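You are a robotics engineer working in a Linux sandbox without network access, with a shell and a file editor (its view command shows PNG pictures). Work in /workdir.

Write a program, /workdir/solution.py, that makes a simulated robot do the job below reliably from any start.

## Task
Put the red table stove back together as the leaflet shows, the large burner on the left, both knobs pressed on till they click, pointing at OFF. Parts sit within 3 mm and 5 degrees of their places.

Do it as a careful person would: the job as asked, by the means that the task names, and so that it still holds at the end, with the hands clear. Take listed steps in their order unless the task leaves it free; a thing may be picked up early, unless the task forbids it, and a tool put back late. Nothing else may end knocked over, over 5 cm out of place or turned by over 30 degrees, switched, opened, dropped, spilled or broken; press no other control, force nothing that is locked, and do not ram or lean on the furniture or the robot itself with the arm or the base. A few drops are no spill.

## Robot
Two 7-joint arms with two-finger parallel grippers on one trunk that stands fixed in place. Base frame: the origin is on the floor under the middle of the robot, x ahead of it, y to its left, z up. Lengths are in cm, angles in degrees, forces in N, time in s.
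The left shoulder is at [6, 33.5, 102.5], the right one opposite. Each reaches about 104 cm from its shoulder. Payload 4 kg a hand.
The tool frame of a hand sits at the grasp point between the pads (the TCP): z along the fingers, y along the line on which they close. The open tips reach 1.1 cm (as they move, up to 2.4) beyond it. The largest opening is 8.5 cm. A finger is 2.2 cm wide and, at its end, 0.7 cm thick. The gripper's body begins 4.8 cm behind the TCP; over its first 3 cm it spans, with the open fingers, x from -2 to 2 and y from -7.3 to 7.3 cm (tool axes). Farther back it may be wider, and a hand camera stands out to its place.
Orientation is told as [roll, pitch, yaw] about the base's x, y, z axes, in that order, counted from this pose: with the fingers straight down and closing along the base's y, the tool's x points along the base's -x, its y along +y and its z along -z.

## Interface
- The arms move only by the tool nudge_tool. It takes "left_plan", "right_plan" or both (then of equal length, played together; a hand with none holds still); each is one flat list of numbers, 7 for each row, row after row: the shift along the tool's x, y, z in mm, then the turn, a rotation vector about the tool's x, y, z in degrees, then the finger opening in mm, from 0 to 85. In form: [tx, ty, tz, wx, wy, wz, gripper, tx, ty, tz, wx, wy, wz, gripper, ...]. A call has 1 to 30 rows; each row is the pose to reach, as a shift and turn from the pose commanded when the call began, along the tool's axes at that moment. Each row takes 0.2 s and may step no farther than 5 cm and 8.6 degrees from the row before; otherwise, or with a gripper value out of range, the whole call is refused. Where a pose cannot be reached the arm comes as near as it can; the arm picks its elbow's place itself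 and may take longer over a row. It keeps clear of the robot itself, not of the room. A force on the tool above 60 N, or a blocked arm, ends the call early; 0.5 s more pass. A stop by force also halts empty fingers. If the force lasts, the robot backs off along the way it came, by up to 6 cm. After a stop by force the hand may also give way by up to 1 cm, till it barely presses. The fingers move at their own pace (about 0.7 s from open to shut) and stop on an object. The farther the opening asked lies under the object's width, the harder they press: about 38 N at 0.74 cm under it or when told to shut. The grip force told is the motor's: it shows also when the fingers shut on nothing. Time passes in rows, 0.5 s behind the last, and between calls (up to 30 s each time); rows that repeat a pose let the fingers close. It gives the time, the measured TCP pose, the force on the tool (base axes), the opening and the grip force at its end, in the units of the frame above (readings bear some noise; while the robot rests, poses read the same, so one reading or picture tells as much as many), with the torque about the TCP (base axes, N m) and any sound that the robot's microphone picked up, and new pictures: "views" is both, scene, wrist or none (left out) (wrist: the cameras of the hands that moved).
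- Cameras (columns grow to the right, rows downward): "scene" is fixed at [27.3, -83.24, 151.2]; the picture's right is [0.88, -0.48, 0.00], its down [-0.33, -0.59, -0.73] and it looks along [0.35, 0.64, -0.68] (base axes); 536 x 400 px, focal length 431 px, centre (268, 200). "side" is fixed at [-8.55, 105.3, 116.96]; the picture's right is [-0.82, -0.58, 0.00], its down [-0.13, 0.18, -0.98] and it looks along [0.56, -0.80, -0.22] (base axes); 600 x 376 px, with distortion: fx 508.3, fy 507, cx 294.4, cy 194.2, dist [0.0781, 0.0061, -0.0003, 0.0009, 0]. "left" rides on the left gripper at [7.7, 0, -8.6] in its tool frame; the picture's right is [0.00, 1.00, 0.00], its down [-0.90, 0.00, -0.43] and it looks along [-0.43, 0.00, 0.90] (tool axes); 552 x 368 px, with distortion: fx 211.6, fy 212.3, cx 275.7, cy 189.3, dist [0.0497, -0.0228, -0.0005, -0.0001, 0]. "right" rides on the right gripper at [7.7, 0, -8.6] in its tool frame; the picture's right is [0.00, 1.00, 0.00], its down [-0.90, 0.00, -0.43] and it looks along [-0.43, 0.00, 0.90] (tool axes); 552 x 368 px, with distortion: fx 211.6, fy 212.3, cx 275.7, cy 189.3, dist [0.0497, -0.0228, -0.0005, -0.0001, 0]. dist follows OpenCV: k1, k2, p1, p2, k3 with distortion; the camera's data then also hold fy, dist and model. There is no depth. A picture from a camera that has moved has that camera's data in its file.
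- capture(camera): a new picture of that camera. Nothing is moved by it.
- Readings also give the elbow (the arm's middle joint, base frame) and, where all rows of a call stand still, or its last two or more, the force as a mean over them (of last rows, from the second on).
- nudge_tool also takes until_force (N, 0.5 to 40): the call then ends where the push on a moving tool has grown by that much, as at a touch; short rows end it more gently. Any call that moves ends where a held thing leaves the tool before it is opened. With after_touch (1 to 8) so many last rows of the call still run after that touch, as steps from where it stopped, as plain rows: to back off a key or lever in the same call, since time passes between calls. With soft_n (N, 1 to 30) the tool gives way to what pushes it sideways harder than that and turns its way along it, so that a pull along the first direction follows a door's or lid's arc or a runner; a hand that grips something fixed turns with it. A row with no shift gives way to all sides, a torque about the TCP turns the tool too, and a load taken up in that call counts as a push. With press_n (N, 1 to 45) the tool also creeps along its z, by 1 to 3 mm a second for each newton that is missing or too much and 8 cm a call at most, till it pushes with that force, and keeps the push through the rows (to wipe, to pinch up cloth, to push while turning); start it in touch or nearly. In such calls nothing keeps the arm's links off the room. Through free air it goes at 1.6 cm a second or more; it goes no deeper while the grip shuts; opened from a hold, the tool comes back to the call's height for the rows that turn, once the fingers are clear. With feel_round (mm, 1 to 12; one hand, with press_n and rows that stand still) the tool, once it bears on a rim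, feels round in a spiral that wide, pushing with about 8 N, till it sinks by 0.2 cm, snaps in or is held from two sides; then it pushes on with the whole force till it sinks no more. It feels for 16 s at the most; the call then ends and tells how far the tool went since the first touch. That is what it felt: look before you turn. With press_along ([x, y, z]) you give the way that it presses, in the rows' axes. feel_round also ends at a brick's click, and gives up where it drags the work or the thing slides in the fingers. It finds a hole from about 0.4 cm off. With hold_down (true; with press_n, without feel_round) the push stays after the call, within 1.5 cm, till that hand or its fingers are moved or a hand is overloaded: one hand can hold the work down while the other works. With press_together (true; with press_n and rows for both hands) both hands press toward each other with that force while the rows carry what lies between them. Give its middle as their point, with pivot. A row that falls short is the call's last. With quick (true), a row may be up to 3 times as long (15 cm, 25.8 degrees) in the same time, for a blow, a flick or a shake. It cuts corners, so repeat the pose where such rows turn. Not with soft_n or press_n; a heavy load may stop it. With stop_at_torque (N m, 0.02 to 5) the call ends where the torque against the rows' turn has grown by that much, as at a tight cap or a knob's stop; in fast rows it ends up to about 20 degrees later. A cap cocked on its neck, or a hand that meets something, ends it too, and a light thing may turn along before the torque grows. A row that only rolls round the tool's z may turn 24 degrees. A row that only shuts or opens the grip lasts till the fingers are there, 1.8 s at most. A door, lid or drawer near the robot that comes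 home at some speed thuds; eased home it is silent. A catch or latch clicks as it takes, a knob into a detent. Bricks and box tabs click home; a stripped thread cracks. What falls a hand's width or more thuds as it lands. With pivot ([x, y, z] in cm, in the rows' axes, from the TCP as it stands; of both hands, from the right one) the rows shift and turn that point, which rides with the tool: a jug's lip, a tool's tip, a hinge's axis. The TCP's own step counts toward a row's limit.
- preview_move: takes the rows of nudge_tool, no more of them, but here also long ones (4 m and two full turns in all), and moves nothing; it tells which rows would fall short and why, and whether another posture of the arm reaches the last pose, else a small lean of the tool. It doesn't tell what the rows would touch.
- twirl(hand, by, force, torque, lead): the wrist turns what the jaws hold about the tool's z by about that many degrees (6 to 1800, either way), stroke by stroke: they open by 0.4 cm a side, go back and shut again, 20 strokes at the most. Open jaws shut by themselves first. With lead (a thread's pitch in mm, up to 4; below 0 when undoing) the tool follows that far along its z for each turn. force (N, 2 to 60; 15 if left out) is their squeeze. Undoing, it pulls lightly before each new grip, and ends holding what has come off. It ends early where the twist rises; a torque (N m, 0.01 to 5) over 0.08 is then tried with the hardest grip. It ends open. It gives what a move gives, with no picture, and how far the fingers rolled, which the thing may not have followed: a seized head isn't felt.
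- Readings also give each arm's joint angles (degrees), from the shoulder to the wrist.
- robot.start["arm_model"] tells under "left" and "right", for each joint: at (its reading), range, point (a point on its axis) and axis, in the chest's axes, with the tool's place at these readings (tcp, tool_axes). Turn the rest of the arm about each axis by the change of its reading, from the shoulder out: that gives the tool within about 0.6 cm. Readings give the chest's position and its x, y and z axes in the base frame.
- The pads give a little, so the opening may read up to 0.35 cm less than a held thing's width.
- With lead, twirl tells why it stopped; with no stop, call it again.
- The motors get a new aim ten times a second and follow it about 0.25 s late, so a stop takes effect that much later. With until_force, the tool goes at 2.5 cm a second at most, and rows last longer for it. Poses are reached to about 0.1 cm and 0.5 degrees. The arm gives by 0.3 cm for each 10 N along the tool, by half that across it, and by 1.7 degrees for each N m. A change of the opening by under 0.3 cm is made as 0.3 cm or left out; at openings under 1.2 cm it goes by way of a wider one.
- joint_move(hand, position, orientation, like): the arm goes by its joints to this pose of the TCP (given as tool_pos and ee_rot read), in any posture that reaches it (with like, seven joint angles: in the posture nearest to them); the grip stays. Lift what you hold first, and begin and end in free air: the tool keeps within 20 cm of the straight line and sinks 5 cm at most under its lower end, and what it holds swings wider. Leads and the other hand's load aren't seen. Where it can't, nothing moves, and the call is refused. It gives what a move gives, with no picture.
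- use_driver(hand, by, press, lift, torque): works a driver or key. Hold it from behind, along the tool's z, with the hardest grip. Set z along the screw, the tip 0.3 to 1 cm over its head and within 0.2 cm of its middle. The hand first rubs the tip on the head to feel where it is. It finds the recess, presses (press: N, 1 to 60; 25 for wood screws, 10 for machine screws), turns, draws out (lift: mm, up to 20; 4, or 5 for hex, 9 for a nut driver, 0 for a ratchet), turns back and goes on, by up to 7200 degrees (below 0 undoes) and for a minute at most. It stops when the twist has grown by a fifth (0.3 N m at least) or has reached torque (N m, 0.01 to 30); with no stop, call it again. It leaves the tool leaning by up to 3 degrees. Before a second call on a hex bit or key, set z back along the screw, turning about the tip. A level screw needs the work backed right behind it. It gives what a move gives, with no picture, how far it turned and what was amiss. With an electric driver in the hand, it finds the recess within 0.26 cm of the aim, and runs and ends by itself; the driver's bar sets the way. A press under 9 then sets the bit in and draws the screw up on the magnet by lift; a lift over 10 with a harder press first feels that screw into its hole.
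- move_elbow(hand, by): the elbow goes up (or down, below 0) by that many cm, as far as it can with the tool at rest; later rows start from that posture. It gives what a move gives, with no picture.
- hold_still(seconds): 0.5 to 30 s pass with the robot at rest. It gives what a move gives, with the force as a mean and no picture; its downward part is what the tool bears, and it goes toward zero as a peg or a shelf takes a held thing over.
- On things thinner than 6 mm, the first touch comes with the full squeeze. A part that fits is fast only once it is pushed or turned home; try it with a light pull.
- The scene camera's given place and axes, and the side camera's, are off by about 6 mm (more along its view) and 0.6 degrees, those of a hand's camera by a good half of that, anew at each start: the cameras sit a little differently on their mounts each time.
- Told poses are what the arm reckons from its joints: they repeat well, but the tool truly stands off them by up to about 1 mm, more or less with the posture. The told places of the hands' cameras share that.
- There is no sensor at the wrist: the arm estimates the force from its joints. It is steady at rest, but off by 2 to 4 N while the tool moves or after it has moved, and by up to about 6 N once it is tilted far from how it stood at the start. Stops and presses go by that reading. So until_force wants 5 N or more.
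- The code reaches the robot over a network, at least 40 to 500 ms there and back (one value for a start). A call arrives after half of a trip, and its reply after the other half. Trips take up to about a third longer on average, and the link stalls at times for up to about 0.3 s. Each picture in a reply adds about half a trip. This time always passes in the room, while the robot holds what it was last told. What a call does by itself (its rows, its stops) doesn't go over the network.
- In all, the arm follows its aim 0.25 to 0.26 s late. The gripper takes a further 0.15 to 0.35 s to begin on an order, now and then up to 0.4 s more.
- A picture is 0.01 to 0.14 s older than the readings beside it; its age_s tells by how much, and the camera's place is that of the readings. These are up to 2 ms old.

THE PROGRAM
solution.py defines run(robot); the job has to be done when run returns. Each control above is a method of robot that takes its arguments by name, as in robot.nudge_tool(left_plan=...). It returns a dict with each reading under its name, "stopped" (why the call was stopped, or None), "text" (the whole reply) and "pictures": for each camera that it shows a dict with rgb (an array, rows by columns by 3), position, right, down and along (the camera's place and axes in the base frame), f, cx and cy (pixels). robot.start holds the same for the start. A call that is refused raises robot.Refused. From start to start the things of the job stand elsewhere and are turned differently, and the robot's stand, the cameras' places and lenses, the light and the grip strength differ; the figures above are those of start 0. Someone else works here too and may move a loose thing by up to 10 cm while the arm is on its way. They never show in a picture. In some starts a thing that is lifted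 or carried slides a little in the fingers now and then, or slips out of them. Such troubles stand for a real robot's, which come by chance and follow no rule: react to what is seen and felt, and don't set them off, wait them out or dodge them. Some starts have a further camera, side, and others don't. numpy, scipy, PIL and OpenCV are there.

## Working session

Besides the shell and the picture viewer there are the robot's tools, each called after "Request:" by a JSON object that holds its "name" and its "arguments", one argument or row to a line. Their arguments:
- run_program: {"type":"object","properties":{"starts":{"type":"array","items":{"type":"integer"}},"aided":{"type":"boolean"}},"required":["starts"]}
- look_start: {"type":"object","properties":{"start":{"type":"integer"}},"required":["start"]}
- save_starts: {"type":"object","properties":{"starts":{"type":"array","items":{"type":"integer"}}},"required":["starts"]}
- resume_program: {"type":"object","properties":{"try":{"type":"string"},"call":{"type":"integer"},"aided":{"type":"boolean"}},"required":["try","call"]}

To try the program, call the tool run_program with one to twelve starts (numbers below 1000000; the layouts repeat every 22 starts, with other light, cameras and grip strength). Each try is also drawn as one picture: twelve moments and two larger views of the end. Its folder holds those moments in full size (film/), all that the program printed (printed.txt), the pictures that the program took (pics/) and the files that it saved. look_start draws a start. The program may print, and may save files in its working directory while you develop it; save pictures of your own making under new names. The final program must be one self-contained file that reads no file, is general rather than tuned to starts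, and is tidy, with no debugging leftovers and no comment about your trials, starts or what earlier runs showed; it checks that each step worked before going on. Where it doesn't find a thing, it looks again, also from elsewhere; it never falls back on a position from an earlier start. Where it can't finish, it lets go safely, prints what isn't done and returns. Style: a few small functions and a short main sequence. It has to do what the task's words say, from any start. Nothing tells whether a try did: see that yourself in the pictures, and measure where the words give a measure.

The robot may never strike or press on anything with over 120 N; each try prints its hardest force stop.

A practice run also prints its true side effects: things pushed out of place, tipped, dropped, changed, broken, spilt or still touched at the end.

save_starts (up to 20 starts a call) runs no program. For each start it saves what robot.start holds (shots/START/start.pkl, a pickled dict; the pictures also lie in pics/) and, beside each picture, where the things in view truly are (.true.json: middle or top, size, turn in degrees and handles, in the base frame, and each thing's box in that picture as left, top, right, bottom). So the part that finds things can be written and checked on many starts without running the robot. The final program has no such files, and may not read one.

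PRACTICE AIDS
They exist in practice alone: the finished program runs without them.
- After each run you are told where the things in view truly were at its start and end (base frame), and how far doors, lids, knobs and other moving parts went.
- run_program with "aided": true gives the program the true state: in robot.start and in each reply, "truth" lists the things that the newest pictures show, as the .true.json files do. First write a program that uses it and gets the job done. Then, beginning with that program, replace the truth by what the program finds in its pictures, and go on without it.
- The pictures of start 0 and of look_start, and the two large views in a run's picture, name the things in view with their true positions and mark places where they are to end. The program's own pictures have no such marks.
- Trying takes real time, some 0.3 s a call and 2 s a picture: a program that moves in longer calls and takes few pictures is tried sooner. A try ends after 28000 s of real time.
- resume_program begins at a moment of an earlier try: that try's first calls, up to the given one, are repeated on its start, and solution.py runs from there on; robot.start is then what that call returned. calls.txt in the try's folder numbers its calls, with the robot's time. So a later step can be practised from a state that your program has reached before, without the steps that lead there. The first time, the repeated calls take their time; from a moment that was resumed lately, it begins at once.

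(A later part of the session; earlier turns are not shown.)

```bash
cd /workdir; sed -n 1,520p core.py
```

```text
"""Puts the red table stove back together in the leaflet's order.

The hand cameras are calibrated on the stove and then find the parts. Each part is measured on the
table, in the hand and at its place, lowered in by touch, and checked. Lengths are in cm, angles in
degrees. A pose is a 4 x 4 matrix; a hand's stance is x, y, z, heading, tilt and roll.
"""
from contextlib import suppress
from dataclasses import dataclass, field
from functools import cache
from itertools import product

import cv2
import numpy as np
from numpy.linalg import inv, norm
from scipy.optimize import least_squares
from scipy.spatial.transform import Rotation

UP = np.array([0, 0, 1.0])
CAMERA = np.array([7.7, 0, -8.6])
CAMERA_PITCH = 25.5
UPPER_ARM, FOREARM, HAND = 42.1, 31.4, 31.0
ELBOW_UP = [-15, 18, -20, 90, 8, 48, 0]
WIDE_OPEN = 8.5
ATTEMPTS = 8
STEEP = 20
PLAINLY_SEEN, FAIRLY_SEEN, HARDLY_SEEN = 24, 8.5, 5.5
MEETING = np.array([56, 0, 100.0])

# The stove's frame lies in the middle of its top, x toward its back.
STOVE_HALF = np.array([11.5, 20.5])
STOVE_HEIGHT = 6.0
USUAL_TABLE_HEIGHT = 74.0
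TABLE_FRONT = -26
BURNERS = {"large": np.array([2.8, 10.5, 0]), "small": np.array([2.8, -10.5, 0])}
SPINDLES = {"left": np.array([-8.3, 4, 0]), "right": np.array([-8.3, -4, 0])}
LABEL_FROM_SPINDLE = np.array([3.27, 0.07, 0])
SEAT_HEIGHT, SPINDLE_HEIGHT = 1.4, 1.8
WORK_HALF_WIDTH = 61

PALE, DARK, BRASS, RED, GREY = range(5)
WOOD = np.array([185, 145, 104.0])


class Setback(Exception):
    """Something went wrong that may be tried again."""


class GiveUp(Exception):
    """The job cannot be finished."""


# ---------------------------------------------------------------- geometry

def toward(degrees):
    angle = np.radians(degrees)
    return np.stack([np.cos(angle), np.sin(angle), 0 * angle], -1)


def wrap(degrees, period=360):
    return (degrees + period / 2) % period - period / 2


def ramp(value, low, high):
    return np.clip((value - low) / (high - low), 0, 1)


def grid(half_x, half_y, step):
    x, y = np.meshgrid(np.arange(-half_x, half_x + 1e-6, step), np.arange(-half_y, half_y + 1e-6, step))
    return np.c_[x.ravel(), y.ravel(), np.zeros(x.size)]


def make_pose(position, rotation):
    pose = np.zeros((*np.shape(position)[:-1], 4, 4))
    pose[..., :3, :3], pose[..., :3, 3], pose[..., 3, 3] = rotation, position, 1
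    return pose


def upright(position, yaw=0):
    return make_pose(position, Rotation.from_euler("z", yaw, degrees=True).as_matrix())


def motion(change):
    """The pose made of a shift and a rotation vector."""
    return make_pose(change[..., :3], Rotation.from_rotvec(change[..., 3:], degrees=True).as_matrix())


def change_of(pose):
    return np.r_[pose[:3, 3], Rotation.from_matrix(pose[:3, :3]).as_rotvec(degrees=True)]


def apply(pose, points):
    return points @ np.swapaxes(pose[..., :3, :3], -1, -2) + (pose[:, None, :3, 3] if pose.ndim > 2 else pose[:3, 3])


def yaw_of(pose):
    return np.degrees(np.arctan2(pose[1, 0] - pose[0, 1], pose[0, 0] + pose[1, 1]))


def lean_of(pose):
    return np.degrees(np.arccos(np.clip(pose[2, 2], -1, 1)))


def hand_pose(stance):
    """At heading 0 the camera is on the far side of the hand; tilt leans the wrist back."""
    heading, tilt, roll = stance[3:]
    return make_pose(stance[:3], Rotation.from_euler("ZXY", [heading, roll, -tilt], degrees=True).as_matrix()
                     * [1, -1, -1])


def stance_of(pose):
    heading, roll, pitch = Rotation.from_matrix(pose[:3, :3] * [1, -1, -1]).as_euler("ZXY", degrees=True)
    return np.r_[pose[:3, 3], heading, -pitch, roll]


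def raised(stance, height):
    return stance + np.r_[UP * height, 0, 0, 0]


def fingertip(opening):
    """How far the fingertips reach beyond the TCP."""
    return np.sqrt(5.75 ** 2 - (opening / 2 - 0.55) ** 2) - 3.3


@cache
def hand_hull(opening):
    """Points on the fingers, body, wrist and camera, in the tool frame."""
    sections = ((0, 1.1, 0.75), (1, 1.1, 1.05), (2.3, 1.1, 1.4), (3.75, 1.35, 2), (5, 1.95, 3.1))
    fingers = [(x, side * (opening / 2 + y), fingertip(opening) - back) for back, half, thick in sections
               for x in (-half, 0, half) for side in (-1, 1) for y in (0, thick)]
    knuckles = [(x, side * (5.4 + 0.23 * opening), z) for x in (-2, 2) for side in (-1, 1) for z in (-6.5, -8.5)]
    wrist = [4.5 * toward(angle) + UP * z for angle in range(0, 360, 45) for z in (-7, -11, -15, -23, -31)]
    camera = [CAMERA + (x, y, z) for x in (-2, 2) for y in (-2, 2) for z in (-2, 1.5)]
    return np.array(fingers + knuckles + wrist + camera)


def hand_outlines(opening):
    """Polygons, in the tool frame, that cover the hand in its own camera's picture."""
    finger = np.array([(1.1, 0, 0.1), (1.1, 0.9, 0.1), (1.1, 1.6, -3.1), (1.1, 3.1, -3.5), (1.1, 3.5, -4),
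                       (1.1, 7.5 - opening / 5, -8), (-2, -0.1, -8), (-1.1, -0.05, -3.5), (-1.1, -0.05, 0.1)])
    finger += [0, opening / 2, fingertip(opening)]
    return finger, finger * [1, -1, 1], np.array([(2, -6, -5.1), (2, 6, -5.1), (2, 6, -8), (2, -6, -8)])


# ---------------------------------------------------------------- the parts

def circle(radius, top, bottom=None, count=36):
    """Edge points: x, y, outward normal, and height where the wall is hidden and where it shows.
    A negative radius makes a hole."""
    normals = toward(np.linspace(0, 360, count, endpoint=False))[:, :2]
    return np.c_[radius * normals, normals, np.tile([top, top if bottom is None else bottom], (count, 1))]


def drum(radius, top, bottom, count=24):
    """Edge points round a cylinder seen from any side. Those on its straight flanks have no normal."""
    flanks = [[side * radius, 0, 0, 0, z, z] for side in (-1, 1) for z in np.linspace(bottom, top, 5)[1:-1]]
    return np.r_[circle(radius, top, bottom, count), flanks]


def bars(start, end, width, top, bottom, yaws):
    """Edge points along both sides of radial bars."""
    return np.array([[*(along * toward(yaw) + width / 2 * toward(yaw + side))[:2], *toward(yaw + side)[:2], top, bottom]
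                     for yaw in yaws for along in np.linspace(start, end, 8) for side in (-90, 90)])


def crossing(along, width, height):
    """Edge points across a bar on the x axis."""
    return np.array([[along, y, 1, 0, height, height] for y in np.linspace(-width, width, 4) / 2])


def patch(colour, radii, height, yaws=range(0, 360, 30)):
    """Surface points: x, y, z and the colour that they should show."""
    return np.array([[*(radius * toward(yaw))[:2], height, colour] for radius in radii for yaw in yaws])


@dataclass
class Shape:
    """How a thing looks: its round edges and its face, then the edges and marks that tell its yaw.
    That holds from above only, unless it is all round."""
    rims: np.ndarray
    face: np.ndarray
    spokes: np.ndarray = field(default_factory=lambda: np.zeros((0, 6)))
    marks: np.ndarray = None
    all_round: bool = False


@dataclass
class Grip:
    """A way to hold a part. The pads' lowest corner stands at height low and covers bite of the part;
    back and side move it off the middle; headings go in steps from the part's yaw. Play is how far the
    part may shift and turn in the fingers: along and about the heading, the closing line and the vertical."""
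    width: float
    opening: float
    low: float
    bite: float
    back: float = 0
    side: float = 0
    roll: float = 0
    step: float = 15
    play: tuple = (0.15, 0.15, 0.15, 1, 3, 0)

    def stance(self, pose, heading, tilt):
        """The hand's stance on a part in that pose, tilted so against the part's axis."""
        slope, way = np.tan(np.radians(abs(tilt))), np.sign(tilt)
        if abs(tilt) < 60:
            back = self.back + way * (min(self.bite / slope, 2.2 * np.cos(np.radians(tilt))) - self.bite * slope) / 2
            height, on_pad = self.low, np.array([-1.1 * way, 0, fingertip(self.width)])
        else:
            back, height, on_pad = self.back, self.low + self.bite / 2, (fingertip(self.width) - 0.7) * UP
        hand = hand_pose(np.r_[self.side * toward(heading + 90) - back * toward(heading) + height * UP,
                               heading, tilt, self.roll])
        return stance_of(pose @ upright(0 * UP, -yaw_of(pose)) @ hand @ upright(-on_pad))


@dataclass(eq=False)
class Kind:
    """A kind of part. Its profile lists the radius and height of the circles that it may rest on. Its foot
    stands at level over the stove's top when it is home and sinks by depth on the way in. Its looks repeat
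    every period degrees; turning grips can hold it any way round. One that can lie on its side has a side view.
    A small part that lies upside down is a kind of its own, the other side."""
    name: str
    radius: float
    profile: list
    level: float
    depth: float
    shape: Shape
    grips: list
    period: float = 1e-6
    turning_grips: list = None
    side_view: Shape = None
    other_side: "Kind" = None
    upside_down: bool = False

    @property
    def height(self):
        return self.profile[-1][1]

    def with_underside(self, rims, face, low, bite):
        profile = [(radius, self.height - z) for radius, z in reversed(self.profile)]
        grips = round_grip(self.radius, low, bite, play=(0.15, 0.15, 0.15, 1, 6, 0))
        self.other_side = Kind(self.name, self.radius, profile, 0, 0, Shape(rims, face), grips,
                               other_side=self, upside_down=True)
        return self

    def hull(self):
        """Points round its foot and its top, which enclose it."""
        return np.concatenate([self.radius * toward(np.arange(0, 360, 30)) + z * UP for z in (0, self.height)])

    def bearing_points(self):
        return np.concatenate([radius * toward(np.arange(0, 360, 36)) + z * UP for radius, z in self.profile])


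@dataclass(eq=False)
class Part:
    """A part, its pose as last known, which is in doubt after a setback, and the plans tried on it."""
    kind: Kind
    pose: np.ndarray
    in_doubt: bool = False
    tried: list = field(default_factory=list)

    @property
    def middle(self):
        return apply(self.pose, self.kind.height / 2 * UP)

    @property
    def top(self):
        return apply(self.pose, self.kind.hull())[:, 2].max()

    def turn_over(self):
        """Describes the same part, where it is, by its other side."""
        self.kind, self.pose = self.kind.other_side, self.pose @ motion(np.r_[self.kind.height * UP, 180, 0, 0])


@dataclass
class Load:
    """A part in the fingers, with its pose in the tool frame as it was gripped and as last seen.
    One that has swung out of sight may hang lower by sag."""
    part: Part
    grip: Grip
    gripped: np.ndarray
    pose: np.ndarray
    sag: float = 0


@dataclass(eq=False)
class Step:
    """A kind of part and where it goes, in the stove's frame. It is aimed at a landmark that stands
    on the same axis at that level; with no landmark, at the spindle by its OFF label."""
    name: str
    kind: Kind
    spot: np.ndarray
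    yaw: float = 0
    landmark: Shape = None
    landmark_level: float = 0
    snaps: bool = False


def round_grip(radius, low, bite, **details):
    return [Grip(2 * radius, 2 * radius + 1.6, low, bite, **details)]


def seat_shape(outer, hole):
    return Shape(np.r_[circle(-hole, SEAT_HEIGHT), circle(outer, SEAT_HEIGHT)],
                 patch(PALE, [(outer + hole) / 2], SEAT_HEIGHT))


def rim_shape(radius):
    return Shape(circle(radius, 1.2, 1.15, count=48), patch(PALE, [radius - 0.2], 1.2))


def drip_ring(size, radius, hole):
    shape = Shape(np.r_[rim_shape(radius).rims, circle(-hole, 0.3, 0.2)], patch(PALE, [hole + 1.2, radius - 1.6], 0.3))
    grips = [Grip(0.45, 1.5, 0.42, 0.45, side=side * (radius - 0.56), roll=-18 * side,
                  play=(0.15, 0.15, 0.25, 7, 3, 5)) for side in (-1, 1)]
    return Kind(f"{size} drip ring", radius, [(radius - 0.8, 0), (radius, 1.2)], 0, 1.4, shape, grips)


def burner_cup(size, radius, recess, stem):
    shape = Shape(np.r_[circle(radius - 0.1, 2.8), circle(-recess, 2.75)], patch(PALE, [0.6, radius - 0.45], 2.8))
    body = np.r_[patch(GREY, [radius - 0.7], 1.8), patch(GREY, [0.5], 0.4, (0, 120, 240))]
    side_view = Shape(np.r_[drum(radius, 2.75, 1.25), drum(stem, 0, 0, count=8)], body, all_round=True)
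    kind = Kind(f"{size} burner cup", radius, [(stem, 0), (radius, 1.2), (radius, 2.8)], 0.2, 1.2, shape,
                round_grip(radius, 1.35, 0.7), side_view=side_view)
    return kind.with_underside(np.r_[circle(radius - 0.15, 1.6), circle(stem, 2.8)],
                               patch(PALE, [radius - 0.7], 1.6), 0.25, 0.7)


def burner_crown(size, radius, recess, stem):
    shape = Shape(np.r_[circle(radius - 0.1, 1.7), circle(-recess, 1.65)], patch(BRASS, [0.5, radius - 0.7], 1.7))
    kind = Kind(f"{size} burner crown", radius, [(stem, 0), (radius, 0.7), (radius, 1.7)], 2.3, 0.7, shape,
                round_grip(radius, 0.55, 0.6))
    return kind.with_underside(np.r_[circle(radius, 1.05), circle(stem, 1.65)],
                               patch(BRASS, [0.5, radius - 0.6], 1.2), 0.15, 0.45)


def burner_cap(size, radius, stem):
    shape = Shape(circle(radius, 1.0, 0.7, count=48), patch(DARK, [0.8, radius - 0.6], 1.1))
    kind = Kind(f"{size} burner cap", radius, [(stem, 0), (radius, 0.7), (radius - 0.2, 1.2)], 3.4, 0.6, shape,
                round_grip(radius, 0.45, 0.35))
    return kind.with_underside(np.r_[circle(radius, 0.6, 0.3, count=48), circle(stem, 1.1, count=16)],
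                               patch(DARK, [0.8, radius - 0.6], 0.6), 0.05, 0.35)


def pan_support(size, radius, hoop):
    arms = (0, 90, 180, 270)
    shape = Shape(np.r_[circle(hoop + 0.3, 0.55, 0.1), circle(0.3 - hoop, 0.55, 0.1)],
                  patch(DARK, [hoop], 0.4, range(0, 360, 15)), bars(3.6, radius - 0.3, 0.5, 5.45, 4.6, arms),
                  patch(DARK, np.linspace(3.6, radius - 0.3, 8), 5.1, arms), all_round=True)
    grips = [Grip(0.5, 2.6, 2.5, 2, back=hoop - 0.2, step=90, play=(0.15, 0.1, 0.15, 2, 6, 2))]
    return Kind(f"{size} pan support", radius, [(hoop + 0.3, 0), (0.72 * radius, 5.5)], 0.3, 0.9, shape, grips,
                period=90, side_view=shape)


def bezel():
    face = patch(PALE, [1.1, 1.6], 0.8)
    shape = Shape(np.r_[circle(2.08, 0.8), circle(-0.64, 0.8, count=24)], face)
    kind = Kind("bezel", 2.2, [(2.2, 0), (2.1, 0.8)], 0, 0.8, shape, round_grip(2.2, 0.15, 0.4))
    return kind.with_underside(np.r_[circle(2.2, 0.8), circle(-0.71, 0.8, count=24)], face, 0.15, 0.4)


def knob():
    pointer = np.r_[bars(0.35, 1.25, 0.35, 2.5, 2.5, [0]), crossing(0.19, 0.2, 2.5), crossing(1.41, 0.2, 2.5)]
    shape = Shape(circle(1.71, 0.95, 0.1), patch(DARK, [0.8, 1.3], 1.2), pointer,
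                  patch(PALE, np.linspace(0.35, 1.25, 8), 2.5, [0]))
    by_the_fin = [Grip(1.2, 2.8, 1.35, 0.6, step=360, play=(0.1, 0.06, 0.15, 0.7, 0.7, 1))]
    fin = np.r_[patch(DARK, [0.4, 1.3], 1.7, (0, 180)), patch(DARK, [0.4, 1.3], 2.2, (0, 180))]
    side_view = Shape(np.r_[drum(1.7, 1.15, 0.05), bars(-1.45, 1.45, 1.15, 2.45, 2.45, [0])],
                      np.r_[patch(DARK, [1.4], 0.6, range(0, 360, 60)), fin], all_round=True)
    return Kind("knob", 1.7, [(1.7, 0), (1.7, 1.2), (0.6, 2.5)], 0.8, 1.0, shape, by_the_fin, period=360,
                turning_grips=round_grip(1.7, 0.2, 0.6), side_view=side_view)


SEATS = {"large": seat_shape(2.0, 1.36), "small": seat_shape(1.6, 1.15)}
RINGS = {"large": drip_ring("large", 6.72, 2.3), "small": drip_ring("small", 5.92, 1.9)}
CUPS = {"large": burner_cup("large", 2.7, 1.8, 1.06), "small": burner_cup("small", 2.2, 1.39, 0.86)}
CROWNS = {"large": burner_crown("large", 2.9, 1.3, 1.46), "small": burner_crown("small", 2.4, 1.0, 1.07)}
CAPS = {"large": burner_cap("large", 2.7, 1.0), "small": burner_cap("small", 2.2, 0.7)}
SUPPORTS = {"large": pan_support("large", 7.8, 5.58), "small": pan_support("small", 7.0, 4.78)}
BEZEL, KNOB = bezel(), knob()


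def leaflet_steps():
    layers = ((RINGS, 0, lambda size: (SEATS[size], 0)),
              (CUPS, 0, lambda size: (SEATS[size], 0)),
              (CROWNS, 0, lambda size: (CUPS[size].shape, CUPS[size].level)),
              (CAPS, 0, lambda size: (CROWNS[size].shape, CROWNS[size].level)),
              (SUPPORTS, 45, lambda size: (rim_shape(RINGS[size].radius), 0)))
    return ([Step(kinds[size].name, kinds[size], spot, yaw, *landmark(size))
             for kinds, yaw, landmark in layers for size, spot in BURNERS.items()]
            + [Step(f"{side} {kind.name}", kind, spot, snaps=kind is KNOB)
               for kind in (BEZEL, KNOB) for side, spot in SPINDLES.items()])


# ---------------------------------------------------------------- seeing

def remounted(eye, axes, mount):
    """A camera's place and axes, corrected by its mount's shift and turn."""
    return eye + mount[:3] @ axes, Rotation.from_rotvec(mount[3:], degrees=True).as_matrix() @ axes


class View:
    """A hand camera's picture, with its edges, its colours and the part of it that the hand leaves free."""

    def __init__(self, picture, mount, balance, hidden):
        self.picture, self.hidden = picture, hidden
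        self.told = np.array(picture["position"]), np.array([picture[axis] for axis in ("right", "down", "along")])
        self.eye, self.axes = remounted(*self.told, mount)
        self.rgb = cv2.GaussianBlur(np.float32(picture["rgb"] * balance), (0, 0), 0.7)
        self.seen = np.pad(np.ones(np.subtract(self.rgb.shape[:2], 2), np.uint8), 1)
        for outline in hidden:
            cv2.fillPoly(self.seen, [np.int32(self.pixel(outline).round())], 0)
        self.seen = cv2.erode(self.seen, np.ones((5, 5), np.uint8))
        self.edges, self.colours = self.thin_edges(), self.colour_shares()

    def thin_edges(self):
        """Edge strength up to 1, as a complex number whose angle is twice the edge's."""
        slope = (cv2.Sobel(self.rgb, -1, 1, 0) + 1j * cv2.Sobel(self.rgb, -1, 0, 1)) / 8
        power = np.float32((np.abs(slope) ** 2).sum(-1))
        return (slope ** 2).sum(-1) / (cv2.dilate(power, np.ones((3, 3))) + 60)

    def colour_shares(self):
        red, green, blue = np.moveaxis(np.maximum(self.rgb, 0) + 4, -1, 0)
        grey = ramp(np.minimum(green, blue) / red, 0.66, 0.8)
        return np.dstack([grey * ramp(red, 60, 110), np.maximum(grey, ramp(red, 90, 60)) * ramp(red, 160, 90),
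                          ramp((green - blue) / red, 0.28, 0.38),
                          ramp((red - green) / red, 0.25, 0.4) * ramp(blue / green, 0.84, 0.92), grey])

    def pixel(self, points):
        right, down, along = np.moveaxis(np.float32((points - self.eye) @ self.axes.T), -1, 0)
        x, y = right / np.maximum(along, 0.5), down / np.maximum(along, 0.5)
        k1, k2, p1, p2, k3 = np.float32(self.picture.get("dist", np.zeros(5)))
        square = np.minimum(x * x + y * y, 2.5)
        gain = 1 + square * (k1 + square * (k2 + square * k3))
        u = self.picture["f"] * (x * gain + 2 * p1 * x * y + p2 * (square + 2 * x * x))
        v = self.picture.get("fy", self.picture["f"]) * (y * gain + 2 * p2 * x * y + p1 * (square + 2 * y * y))
        return np.stack([u + self.picture["cx"], v + self.picture["cy"]], -1)

    def index(self, points):
        pixel, (rows, columns) = np.int32(self.pixel(points) + 0.5), self.seen.shape
        return pixel[..., 1].clip(0, rows - 1), pixel[..., 0].clip(0, columns - 1)

    def trust(self, points):
        """Views from straight above count most."""
        slope = norm(points[:, :2] - self.eye[:2], axis=1) / (self.eye[2] - points[:, 2])
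        return 1 / (1 + (2 * slope) ** 4)

    def outline(self, edges, poses):
        """Where a thing's edge points stand as seen from here, and their normals in the picture."""
        points, axis = apply(poses, edges[:, [0, 1, 4]]), poses[..., None, :3, 2]
        outward = edges[:, 2:4] @ np.swapaxes(poses[..., :3, :2], -1, -2)
        along = edges[:, 2:4] @ np.swapaxes(poses[..., :3, [1, 0]] * [1, -1], -1, -2)
        sight, flank = self.eye - poses[..., None, :3, 3], ~edges[:, 2:4].any(axis=1)
        lower = (np.einsum("...i,...i", self.eye - points, outward) > 0) == ((sight * axis).sum(-1) > 0)
        points = points + (lower * (edges[:, 5] - edges[:, 4]))[..., None] * axis
        if flank.any():
            across = np.cross(axis, sight) / norm(np.cross(axis, sight), axis=-1, keepdims=True)
            points[..., flank, :] += edges[flank, :1] * (across - poses[..., None, :3, 0])
            along[..., flank, :] = axis
        normals = np.cross(points - self.eye, along) @ self.axes[:2].T
        return points, normals / np.hypot(normals[..., :1], normals[..., 1:])

    def shows(self, shape, points, poses):
        """Which points of a shape in these poses are in sight."""
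        sight = self.eye - poses[..., :3, 3]
        facing = (sight * poses[..., :3, 2]).sum(-1) > 0.2 * norm(sight, axis=-1)
        return (self.seen[self.index(points)] > 0) & (facing | shape.all_round)[..., None]

    def colour_match(self, face, poses):
        index = self.index(apply(poses, face[:, :3]))
        seen = self.seen[index]
        return (self.colours[(*index, face[:, 3].astype(int))] * seen).sum(-1) / (seen.sum(-1) + 1)

    def edge_offsets(self, points, normals, reach):
        """How many pixels across each point the clearest edge within reach lies, and whether there is one."""
        steps = np.arange(-reach - 1, reach + 1.01, 0.25)
        lines = np.float32(self.pixel(points)[:, None] + steps[:, None] * normals[:, None])
        colours = cv2.remap(self.rgb, lines[..., 0], lines[..., 1], cv2.INTER_CUBIC)
        contrast = norm(colours[:, 6:] - colours[:, :-6], axis=-1)
        peaks = contrast[:, 1:-1] * (contrast[:, 1:-1] >= np.maximum(contrast[:, 2:], contrast[:, :-2]))
        best = np.argmax(peaks / (1 + (steps[4:-4] / reach) ** 2), axis=1)
        return steps[best + 4], peaks[np.arange(len(points)), best] > 6


def colours_at(views, points):
    """The share of each colour at these points, over all views."""
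    weights = [view.seen[view.index(points)] * view.trust(points) for view in views]
    total = sum(view.colours[view.index(points)] * weight[:, None] for view, weight in zip(views, weights))
    return total / (sum(weights)[:, None] + 1e-3)


def likeness(views, shape, poses):
    """How well the shape, in each of these poses, agrees with the pictures: 0 to 1."""
    if len(poses) > 5000:
        return np.concatenate([likeness(views, shape, half) for half in np.array_split(poses, 2)])
    total, weights = np.zeros(len(poses)), np.zeros(len(poses))
    trusts = np.array([view.trust(poses[:, :3, 3]) for view in views])
    for view, trust in zip(views, trusts / trusts.max(axis=0)):
        near = trust > 0.1
        points, normals = view.outline(shape.rims, poses[near])
        seen = view.shows(shape, points, poses[near])
        agreement = (view.edges[view.index(points)] * (normals[..., 0] - 1j * normals[..., 1]) ** 2).real
        edge = (agreement * seen).sum(-1) / (seen.sum(-1) + 1)
        weight = ramp(seen.mean(-1), 0.2, 1) * trust[near]
        total[near] += weight * edge * (0.35 + 0.65 * view.colour_match(shape.face, poses[near]))
        weights[near] += weight
    return total / (weights + 0.03)


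def best_yaw(views, shape, pose, span=180):
    """The pose turned about its axis, by span at most, till the shape's marks agree with the pictures."""
    if shape.marks is None:
        return pose
    turns = np.array(sorted(np.arange(-span, span + 1), key=abs))
    trials = pose @ motion(turns[:, None] * np.r_[0, 0, 0, UP])
    return trials[np.argmax(sum(view.colour_match(shape.marks, trials) for view in views))]


def fit(views, shape, pose, change, spread, pivot):
    """Pulls a pose onto the pictures' edges by a change in the pivot's frame, starting from the given change.
    Gives the pose, the share of its outline that agrees with the pictures, and the change."""
    edges = np.r_[shape.rims, shape.spokes]
```

```bash
cd /workdir; sed -n 520,1000p core.py
```

```text
    edges = np.r_[shape.rims, shape.spokes]
    for reach in (5, 4, 3, 3, 2, 2, 2, 2):
        trial, slopes, offsets, visible = pivot @ motion(change) @ inv(pivot) @ pose, [], [], 0
        for view in views:
            points, normals = view.outline(edges, trial)
            offset, clear = view.edge_offsets(points, normals, reach)
            seen = view.shows(shape, points, trial)
            by_shift = np.stack([((view.pixel(points + 0.01 * axis) - view.pixel(points)) * normals).sum(-1) / 0.01
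                                 for axis in pivot[:3, :3].T], -1)
            by_turn = np.radians(np.cross(apply(inv(pivot), points) - change[:3], by_shift))
            slopes.append(np.c_[by_shift, by_turn][seen & clear] * spread)
            offsets.append(offset[seen & clear])
            visible += seen.sum()
        slopes, offsets = np.concatenate(slopes), np.concatenate(offsets)
        weighted = slopes.T * 0.3 / (1 + (2.5 * offsets / reach) ** 2)
        strayed = change / (spread + 1e-9)
        pull = 1 / (1 + strayed ** 2 / 4)
        change = change + spread * np.linalg.solve(weighted @ slopes + np.diag(pull), weighted @ offsets - pull * strayed)
    return trial, np.sum(np.abs(offsets) < 1.3) / max(visible, 0.3 * len(edges)), change


def fittest(score, draws, step, scales=(1, 0.5, 0.25), brood=25):
    """The best changes that can be bred from these, in finer and finer random steps; the very best first."""
    random = np.random.default_rng(0)
    best = draws[np.argsort(-score(draws))[:max(6, len(draws) // 100)]]
    for scale in scales:
        broods = best[:, None] + scale * step * random.normal(size=(len(best), brood, 6))
        broods[:, 0] = best
        best = broods[np.arange(len(best)), score(broods.reshape(-1, 6)).reshape(-1, brood).argmax(axis=1)]
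    return best[np.argsort(-score(best))]


def locate(views, shape, guess, spread, pivot=None, span=20, colour=0.45, draws=2500):
    """The pose of the shape near the guess, or None where it is not to be seen. Spread tells how far it is
    expected to stray along and about the axes of the pivot, which is the guess itself unless given."""
    def changed(changes):
        return pivot @ motion(changes) @ inv(pivot) @ guess

    def unlikeliness(changes):
        return np.log1p((changes / (spread + 1e-9)) ** 2 / 4).sum(-1)

    pivot, spread = guess if pivot is None else pivot, np.array(spread, float)
    starts = fittest(lambda changes: likeness(views, shape, changed(changes)) - 0.016 * unlikeliness(changes),
                     spread * np.random.default_rng(0).normal(size=(draws, 6)), 0.3 * spread)
    finds = []
    for start in [np.zeros(6), *starts[:6]]:
        turned = guess @ inv(changed(start)) @ best_yaw(views, shape, changed(start), span)
        pose, share, change = fit(views, shape, turned, start, spread, pivot)
        if share > 0.66 and all(max(view.colour_match(patches, pose) for view in views) >= colour
                                for patches in (shape.face, shape.marks) if patches is not None):
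            finds.append((share - 0.04 * unlikeliness(change), pose))
    return max(finds, key=lambda find: find[0])[1] if finds else None


def evidence(views, shape, pose):
    """How many of the shape's edge points a picture bears out closely, on average, less a share of them all."""
    total = 0
    for view in views:
        points, normals = view.outline(np.r_[shape.rims, shape.spokes], pose)
        offsets, clear = view.edge_offsets(points, normals, 2)
        total += np.sum((clear * np.exp(-(offsets / 0.8) ** 2) - 0.3) * view.shows(shape, points, pose))
    return total / len(views)


def lying(spread):
    """The spread of a thing that lies flat on a known surface."""
    return spread, spread, 0, 0, 0, 8


def locate_label(view, guess, depths=(1.2, 0.8, 0.6, 0.6)):
    """The middle of the white word OFF near the guessed pose, or None."""
    for depth in depths:
        points = apply(guess, grid(depth, 1.5, 0.03))
        pixels = np.float32(view.pixel(points))[None]
        green = cv2.remap(view.rgb[..., 1], pixels[..., 0], pixels[..., 1], cv2.INTER_LINEAR)[0]
        ground, peak = np.percentile(green, (20, 99))
        if peak - ground < 25:
            return None
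        ink = np.maximum(green - ground - 0.3 * (peak - ground), 0)
        middle = ink @ points / ink.sum()
        guess = make_pose(middle, guess[:3, :3])
    spread = np.sqrt(ink @ ((points - middle) ** 2).sum(-1) / ink.sum())
    return middle if spread < 0.68 and view.seen[view.index(points)].all() else None


# ---------------------------------------------------------------- an arm

class Arm:
    def __init__(self, robot, side):
        self.robot, self.side, self.reading = robot, side, robot.start
        self.sign = 1 if side == "left" else -1
        self.shoulder = np.array([6, 33.5 * self.sign, 102.5])
        self.opening, self.load = WIDE_OPEN, None
        self.mount, self.balance = np.zeros(6), np.ones(3)

    @property
    def pose(self):
        turn = Rotation.from_euler("xyz", self.reading[f"{self.side}_ee_rot"], degrees=True).as_matrix()
        return make_pose(self.reading[f"{self.side}_tool_pos"], turn * [-1, 1, -1])

    @property
    def stance(self):
        return stance_of(self.pose)

    @property
    def width(self):
        return self.reading[f"{self.side}_gripper_width"]

    def bearing(self, point):
        return np.degrees(np.arctan2(point[1] - self.shoulder[1], point[0] - self.shoulder[0]))

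    def strain(self, stances):
        """By how much these stances would overstretch the arm, or bend its wrist too much or the wrong way."""
        heading, tilt, roll = stances[..., 3], np.radians(stances[..., 4:5]), np.radians(stances[..., 5:])
        fingers = np.sin(tilt) * toward(heading) + np.cos(tilt) * (np.sin(roll) * toward(heading + 90) - np.cos(roll) * UP)
        wrist = stances[..., :3] - HAND * fingers - self.shoulder
        reach, out = norm(wrist, axis=-1), norm(wrist[..., :2], axis=-1)
        cosine = (FOREARM ** 2 + reach ** 2 - UPPER_ARM ** 2) / (2 * FOREARM * reach)
        forearm = np.arctan2(out, -wrist[..., 2]) - np.arccos(np.clip(cosine, -1, 1))
        bend = np.degrees(forearm - np.arctan2((fingers * wrist)[..., :2].sum(-1) / out, -fingers[..., 2]))
        return np.max([0 * out, reach - 71, 33 - out, (8 - bend) / 3, (bend - 100) / 3], axis=0)

    def raise_elbow(self):
        """Brings the elbow back up where it has drifted to one side."""
        elbow = self.reading[f"{self.side}_elbow"] - self.shoulder
        wrist = apply(self.pose, -HAND * UP) - self.shoulder
        if abs(np.cross(wrist, elbow)[2]) > 11 * norm(wrist[:2]):
            self.reading = self.robot.move_elbow(hand=self.side, by=20)

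    def unfold(self):
        """Brings the arm, elbow up, over its half of the table with the camera facing down."""
        for x, y, z in ((62, 36, 106), (62, 36, 99), (68, 30, 104), (58, 28, 112), (66, 40, 96)):
            with suppress(self.robot.Refused):
                self.reading = self.robot.joint_move(hand=self.side, position=[x, y * self.sign, z],
                                                     orientation=[0, CAMERA_PITCH, 180], like=ELBOW_UP)
                return self.check_load()
        raise Setback("the arm found no way to unfold")

    def check_load(self):
        if self.load and ("left the tool" in (self.reading["stopped"] or "") or self.width < 0.15):
            self.unload()
            raise Setback("it slipped out of the fingers")

    def take(self, part, grip):
        """Notes that the part, where it is, is now in the hand."""
        self.load = Load(part, grip, inv(self.pose) @ part.pose, inv(self.pose) @ part.pose)

    def unload(self):
        """Notes that the held part has left the hand here."""
        self.load.part.pose, self.load = self.pose @ self.load.pose, None

    def command(self, stances, **options):
        """One call with a row for each stance. Tells whether a touch ended it."""
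        changes = [change_of(inv(self.pose) @ hand_pose(stance)) for stance in stances]
        rows = [np.r_[10 * change[:3], change[3:], 10 * self.opening] for change in changes]
        self.reading = self.robot.nudge_tool(**{f"{self.side}_plan": np.concatenate(rows).tolist()}, **options)
        self.check_load()
        stopped = self.reading["stopped"]
        if stopped and not options:
            raise Setback(stopped)
        if "out of reach" in self.reading["text"]:
            raise Setback("the hand does not get there")
        return bool(stopped)

    def follow(self, stances, pace=4.0, **options):
        """Goes through the stances at pace cm a row, easing in and out."""
        path = np.array([self.stance, *stances])
        steps = np.diff(path, axis=0)
        rows = np.maximum(norm(steps[:, :3], axis=1) / pace, norm(steps[:, 3:], axis=1) / min(7, 2.5 * pace))
        marks = np.r_[0, np.cumsum(rows + 1e-6)]
        calls = int(np.ceil(marks[-1] / 26))
        count = np.arange(int(np.ceil(marks[-1] / calls)) + 2)
        speeds = np.r_[np.minimum(np.minimum(count, count[::-1]) + 1, 3), 0]
        for call in range(calls):
            along = (call + np.cumsum(speeds) / speeds.sum()) * marks[-1] / calls
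            if self.command(np.transpose([np.interp(along, marks, column) for column in path.T]), **options):
                return True
        return False

    def glide(self, pose):
        """Goes straight to that pose, turning the shortest way."""
        for legs_left in (4, 3, 2, 1):
            change = change_of(inv(self.pose) @ pose) / legs_left
            self.command([stance_of(self.pose @ motion(share * change)) for share in np.linspace(0, 1, 8)])
            self.raise_elbow()

    def settle(self, stance):
        """Goes to a nearby stance, and takes out what error is left."""
        for _ in range(3):
            error = stance - self.stance
            if norm(error[:2]) > 0.06 or abs(error[2]) > 0.15 or norm(error[3:]) > 0.8:
                self.follow([stance], pace=1)

    def set_fingers(self, opening):
        self.opening = opening
        self.command([self.stance] * 3)

    def grip(self, grip):
        self.set_fingers(0)
        if abs(self.width - grip.width) > (0.3 if grip.width < 1 else 0.5):
            raise Setback("the fingers did not get it")

    def press_down(self, force, rows, **options):
        """Pushes straight down with that force. Tells whether a snap was heard."""
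        self.command([self.stance] * rows, press_n=force, press_along=(-self.pose[2, :3]).tolist(), **options)
        return any(sound in self.reading["text"] for sound in ("snap", "click"))

    def view(self):
        picture = self.robot.capture(camera=self.side)["pictures"][self.side]
        return View(picture, self.mount, self.balance,
                    [apply(self.pose, outline) for outline in hand_outlines(self.width)])

    def redrawn(self, view):
        return View(view.picture, self.mount, self.balance, view.hidden)


# ---------------------------------------------------------------- the table and the way over it

class Cell:
    """The two arms and what is known to stand on the table."""

    def __init__(self, robot, steps):
        self.arms, self.steps = [Arm(robot, "left"), Arm(robot, "right")], steps
        self.stove, self.leaflet = None, None
        self.loose, self.placed, self.aims = [], {}, {}
        self.surveys = 0

    def steps_left(self):
        return [step for step in self.steps if step not in self.placed]

    def goal(self, step):
        """The pose that the step's part is to have."""
        return self.aims.get(step, self.stove @ upright(step.spot + step.kind.level * UP, step.yaw))

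    def on_stove(self, points, pad=0.0):
        return (np.abs(apply(inv(self.stove), points)[..., :2]) < STOVE_HALF + pad).all(-1)

    def ground(self, points, pad=0.0):
        return self.stove[2, 3] - STOVE_HEIGHT * ~self.on_stove(points, pad)

    def parts(self):
        """The parts that are not in a hand."""
        held = [arm.load.part for arm in self.arms if arm.load]
        return [part for part in [*self.loose, *self.placed.values()] if part not in held]

    def surface(self, points, pad, but=None, axis=None):
        """The height of the highest thing within pad of each point, but for that part and what stands on that axis."""
        height = self.ground(points, pad)
        columns = [(apply(self.stove, spot + SEAT_HEIGHT * UP), 2.2) for spot in BURNERS.values()]
        columns += [(apply(self.stove, spot + SPINDLE_HEIGHT * UP), 0.6) for spot in SPINDLES.values()]
        columns += [(np.r_[part.middle[:2], part.top], part.kind.radius + 2 * part.in_doubt)
                    for part in self.parts() if part is not but]
        for top, radius in columns:
            if axis is None or norm(top[:2] - axis[:2]) > 1:
                height = np.maximum(height, top[2] * (norm(points[..., :2] - top[:2], axis=-1) < radius + pad))
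        if self.leaflet:
            front, right, left = self.leaflet
            x, y, _ = np.moveaxis(apply(inv(self.stove), points), -1, 0)
            face = self.stove[2, 3] - STOVE_HEIGHT + np.minimum(1.6 * (x - front + pad), 28)
            height = np.maximum(height, face * (right - pad < y) * (y < left + pad))
        return height

    def park_stance(self, arm):
        middle = self.stove[1, 3]
        return np.array([56, np.clip(48 * arm.sign, middle - 46, middle + 46), 104, 10 * arm.sign, 20, 0])

    def other(self, arm):
        return self.arms[arm is self.arms[0]]

    def park(self, arm):
        if norm((arm.stance - self.park_stance(arm))[:3]) > 3:
            self.travel(arm, self.park_stance(arm))
            if arm.reading[f"{arm.side}_joint angles"][5] < 0:
                arm.unfold()

    def over_things(self, path, hull, pad, margin):
        """The least height at each stance of the path that keeps the hull clear."""
        points = np.array([apply(hand_pose(stance), hull) for stance in path])
        heights = path[:, 2] + (self.surface(points, pad) + margin - points[..., 2]).max(axis=1)
        padded = np.pad(heights, 1, mode="edge")
        return np.max([padded[:-2], heights, padded[2:]], axis=0)

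    def travel(self, arm, stance):
        """Moves an empty hand, well over everything on the way."""
        path = np.linspace(arm.stance, stance, 40)
        least = self.over_things(path, hand_hull(max(arm.opening, arm.width)), 3, 2.5)
        path[:, 2] = np.maximum(path[:, 2], np.minimum(np.maximum.accumulate(least),
                                                       np.maximum.accumulate(least[::-1])[::-1]))
        arm.follow([*path, stance])
        arm.raise_elbow()

    def route(self, arm, end):
        """A way for the held part that passes over as few other things as it can."""
        start = arm.stance
        feet = [(hand_pose(stance) @ arm.load.pose)[:3, 3] for stance in (start, end)]
        best = None
        for via in [np.mean(feet, axis=0), *apply(self.stove, grid(12, 42, 3) + [-6, 0, 0])]:
            corners = np.array([feet[0], via, feet[1]])
            marks = np.r_[0, np.cumsum(norm(np.diff(corners[:, :2], axis=0), axis=1) + 1e-3)]
            track = np.transpose([np.interp(np.linspace(0, marks[-1], 50), marks, c) for c in corners.T])
            path = np.linspace(start, end, 50)
            swing = (path[:, 3] - start[3])[:, None]
            lever = start[:3] - feet[0]
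            path[:, :2] = (track + lever * np.cos(np.radians(swing))
                           + np.cross(UP, lever) * np.sin(np.radians(swing)))[:, :2]
            fall = self.surface(track, arm.load.part.kind.radius + 1.5) - self.ground(track)
            cost = marks[-1] * np.mean(1 + fall + 5 * arm.strain(path))
            if best is None or cost < best[0]:
                best = cost, path
        return best[1]

    def carry(self, arm, stance):
        """Takes the held part, low and slowly, to just over that stance."""
        disc = grid(1, 1, 1 / 3)
        kind = arm.load.part.kind
        underside = apply(arm.load.pose, np.r_[kind.radius * disc[norm(disc, axis=1) < 1.06], kind.hull()])
        path = self.route(arm, stance)
        path[:, 2] = self.over_things(path, np.r_[underside, hand_hull(arm.width)], 2,
                                      0.8 + 0.3 * kind.radius + arm.load.sag)
        arm.follow(path, pace=1.8)

    def look(self, arm, point, distance, heading, tilt):
        """A view of the point from that far above, with the hand tilted about as asked."""
        def stance_at(tilt):
            slant = np.radians(max(0, tilt - 28))
            eye = point + distance * (np.cos(slant) * UP - np.sin(slant) * toward(heading))
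            return np.r_[apply(hand_pose(np.r_[eye, heading, tilt, 0]), -CAMERA), heading, tilt, 0]

        stance = min((stance_at(other) for other in (tilt, *range(4, 66, 2))),
                     key=lambda stance: abs(stance[4] - tilt) + 100 * arm.strain(raised(stance, 1)))
        stance[2] = max(stance[2], self.over_things(stance[None], hand_hull(WIDE_OPEN), 1, 1.5)[0])
        self.park(self.other(arm))
        arm.opening = WIDE_OPEN
        self.travel(arm, stance)
        return arm.view()


# ---------------------------------------------------------------- finding the stove and the parts

def balance_colours(arm, view):
    """Scales the camera's colours so that the table's wood looks the same to both."""
    points = np.r_[view.eye[:2] + [6, 0], USUAL_TABLE_HEIGHT] + grid(14, 16, 0.5)
    index = view.index(points)
    colours = view.rgb[index][view.seen[index] > 0]
    wooden = (colours[:, 1] > 0.65 * colours[:, 0]) & (colours[:, 2] < 0.9 * colours[:, 1])
    if wooden.mean() > 0.2:
        arm.balance = arm.balance * WOOD / np.median(colours[wooden], axis=0)


def red_slab(views):
    """The pose of the largest red top in the views, or None."""
    centre, half, step = np.array([75, 0, USUAL_TABLE_HEIGHT + STOVE_HEIGHT]), 60, 0.5
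    red = colours_at(views, centre + grid(half, half, step))[:, RED].reshape(int(2 * half / step) + 1, -1)
    mask = cv2.morphologyEx(np.uint8(red > 0.4), cv2.MORPH_OPEN, np.ones((5, 5), np.uint8))
    outlines = cv2.findContours(mask, cv2.RETR_EXTERNAL, cv2.CHAIN_APPROX_SIMPLE)[0]
    outline = max(outlines, key=cv2.contourArea, default=None)
    if outline is None or cv2.contourArea(outline) * step ** 2 < 400:
        return None
    middle, _, angle = cv2.minAreaRect(outline)
    return upright(centre + np.r_[np.array(middle) * step - half, 0], wrap(angle, 90))


def find_stove(cell, views):
    """Finds the stove roughly by its colour, then by its two burner seats."""
    for arm in cell.arms * 2:
        cell.stove = red_slab(views)
        if cell.stove is None:
            arm.follow([np.array([60, 14 * arm.sign, 106, -15 * arm.sign, 30, 0])])
            views.append(arm.view())
            arm.unfold()
            continue
        middle = apply(cell.stove, np.mean(list(BURNERS.values()), axis=0))
        views.append(cell.look(arm, middle, 28, 0, 25))
        seats = [locate(views[-1:], SEATS[size], cell.stove @ upright(spot), lying(2)) for size, spot in BURNERS.items()]
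        if all(seat is not None for seat in seats):
            left, right = (seat[:3, 3] for seat in seats)
            if abs(norm(left - right) - norm(BURNERS["large"] - BURNERS["small"])) < 1.5:
                yaw = np.degrees(np.arctan2(right[0] - left[0], left[1] - right[1]))
                cell.stove = upright((left + right) / 2, yaw) @ upright([-BURNERS["large"][0], 0, 0])
                return
    raise GiveUp("the stove was not found")


def sightings(view, stove):
    """The seats and OFF labels in a view: their places in the stove's frame and where they seem to be."""
    for size, spot in BURNERS.items():
        seat = locate([view], SEATS[size], stove @ upright(spot), lying(0.9))
        if seat is not None and view.seen[view.index(apply(seat, SEATS[size].face[:, :3]))].all():
            yield spot + SEAT_HEIGHT * UP, seat[:3, 3] + SEAT_HEIGHT * UP
    for spot in SPINDLES.values():
        label = locate_label(view, stove @ upright(spot + LABEL_FROM_SPINDLE))
        if label is not None:
            yield spot + LABEL_FROM_SPINDLE, label


def calibrate(cell, arm):
    """Works out how the hand's camera sits on its mount, and where the stove is, from views of the stove."""
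    def direction(point, eye, axes):
        ray = axes @ (point - eye)
        return 220 * ray[:2] / ray[2]

    def misfit(x):
        stove = cell.stove @ upright(x[6:9], x[9])
        errors = [direction(apply(stove, spot), *remounted(*told, x[:6])) - seen for spot, told, seen in marks]
        return np.r_[np.ravel(errors), x[:6], 15 * (stove[2, 3] - STOVE_HEIGHT - USUAL_TABLE_HEIGHT)]

    marks = []
    looks = ((-1, -3, 20, 0, 35), (-1, 0, 25, -50, 25), (-4, 5, 15, 10, 36), (-2, 3, 18, 55, 20), (-4, 0, 16, 10, 12))
    for shift in (0, 3):
        for x, y, distance, swing, tilt in looks:
            point = apply(cell.stove, np.array([x - shift, y * arm.sign, 0]))
            view = cell.look(arm, point, distance + shift, arm.bearing(point) + swing * arm.sign, tilt)
            marks += [(spot, view.told, direction(place, view.eye, view.axes))
                      for spot, place in sightings(view, cell.stove)]
        result = least_squares(misfit, np.zeros(10), loss="cauchy", f_scale=0.7)
        if np.sum(norm(result.fun[:-7].reshape(-1, 2), axis=1) < 1.5) >= 11:
            arm.mount, cell.stove = result.x[:6], cell.stove @ upright(result.x[6:9], result.x[9])
            return
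    raise GiveUp(f"the {arm.side} hand's camera could not be calibrated")


def spot_parts(cell, views, kinds):
    """The loose parts that the views show, at most one for each of the kinds."""
    step, half = 0.3, (30, WORK_HALF_WIDTH + 2)
    feet = apply(cell.stove, grid(*half, step) + [3, 0, 0])
    feet[:, 2] = cell.ground(feet)
    covered = np.float32(colours_at(views, feet + UP)[:, :RED].sum(-1) > 0.35).reshape(-1, int(2 * half[0] / step) + 1)
    taken = [apply(cell.stove, spot) for spot in (*BURNERS.values(), *SPINDLES.values())]
    free = np.all([norm(feet[:, :2] - place[:2], axis=1) > 1.5 for place in taken], axis=0)
    candidates = []
    for kind in dict.fromkeys(kinds):
        stencil = np.zeros((41, 41), np.float32)
        stencil[tuple(np.int32(np.round(kind.shape.face[:, 1::-1] / step) + 20).T)] = 1
        places = feet[free & (cv2.filter2D(covered, -1, stencil / stencil.sum()).ravel() > 0.4)]
        scores = likeness(views, Shape(kind.shape.rims[::2], kind.shape.face), upright(places))
        for _ in range(5 if len(places) else 0):
            around = places[scores.argmax()] + grid(step, step, step / 3)
            fine = likeness(views, kind.shape, upright(around))
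            candidates.append((fine.max(), kind, around[fine.argmax()]))
            scores[norm(places - around[fine.argmax()], axis=1) < 3] = 0
    parts, kinds = [], list(kinds)
    for score, kind, foot in sorted(candidates, key=lambda candidate: -candidate[0]):
        if score > 0.2 and kind in kinds and all(norm(foot - part.pose[:3, 3]) > 0.7 * max(kind.radius, part.kind.radius) + 1
                                                 for part in parts):
            kinds.remove(kind)
            parts.append(Part(kind, best_yaw(views, kind.shape, upright(foot))))
    return parts


def spot_leaflet(cell, views):
    """The front, right and left edge of the leaflet's foot behind the stove, in the stove's frame."""
    points = grid(7, 31, 0.5) + [STOVE_HALF[0] + 9, 0, -STOVE_HEIGHT]
    places = apply(cell.stove, points)
    paper = colours_at(views, places)[:, PALE] > 0.6
    for part in cell.loose:
        paper &= norm(places - part.pose[:3, 3], axis=1) > part.kind.radius + 2
    if paper.sum() < 100:
        return None
    front = np.percentile(points[paper, 0], 1)
    foot = points[paper & (points[:, 0] < front + 4), 1]
    return front, foot.min(), foot.max()


def merged(known, spotted, kinds):
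    """The spotted parts, in doubt where they have moved, and the known ones that were not spotted, in doubt too."""
    parts, rest = [], sorted(known, key=lambda part: not part.in_doubt)
    for part in spotted:
        same = [old for old in rest if old.kind.name == part.kind.name and norm(old.middle - part.middle) < 1]
        parts.append(same[0] if same else Part(part.kind, part.pose, in_doubt=bool(known)))
        rest = [old for old in rest if old is not parts[-1]]
    for old in rest:
        if sum(part.kind.name == old.kind.name for part in parts) < sum(kind.name == old.kind.name for kind in kinds):
            parts.append(Part(old.kind, old.pose, in_doubt=True))
    return parts


def survey(cell):
    """Looks over the whole table, each time from other places, for the parts that are still to be put on."""
    views, shift = [], (0, 5, -4)[cell.surveys % 3]
    cell.surveys += 1
    for arm in cell.arms:
```

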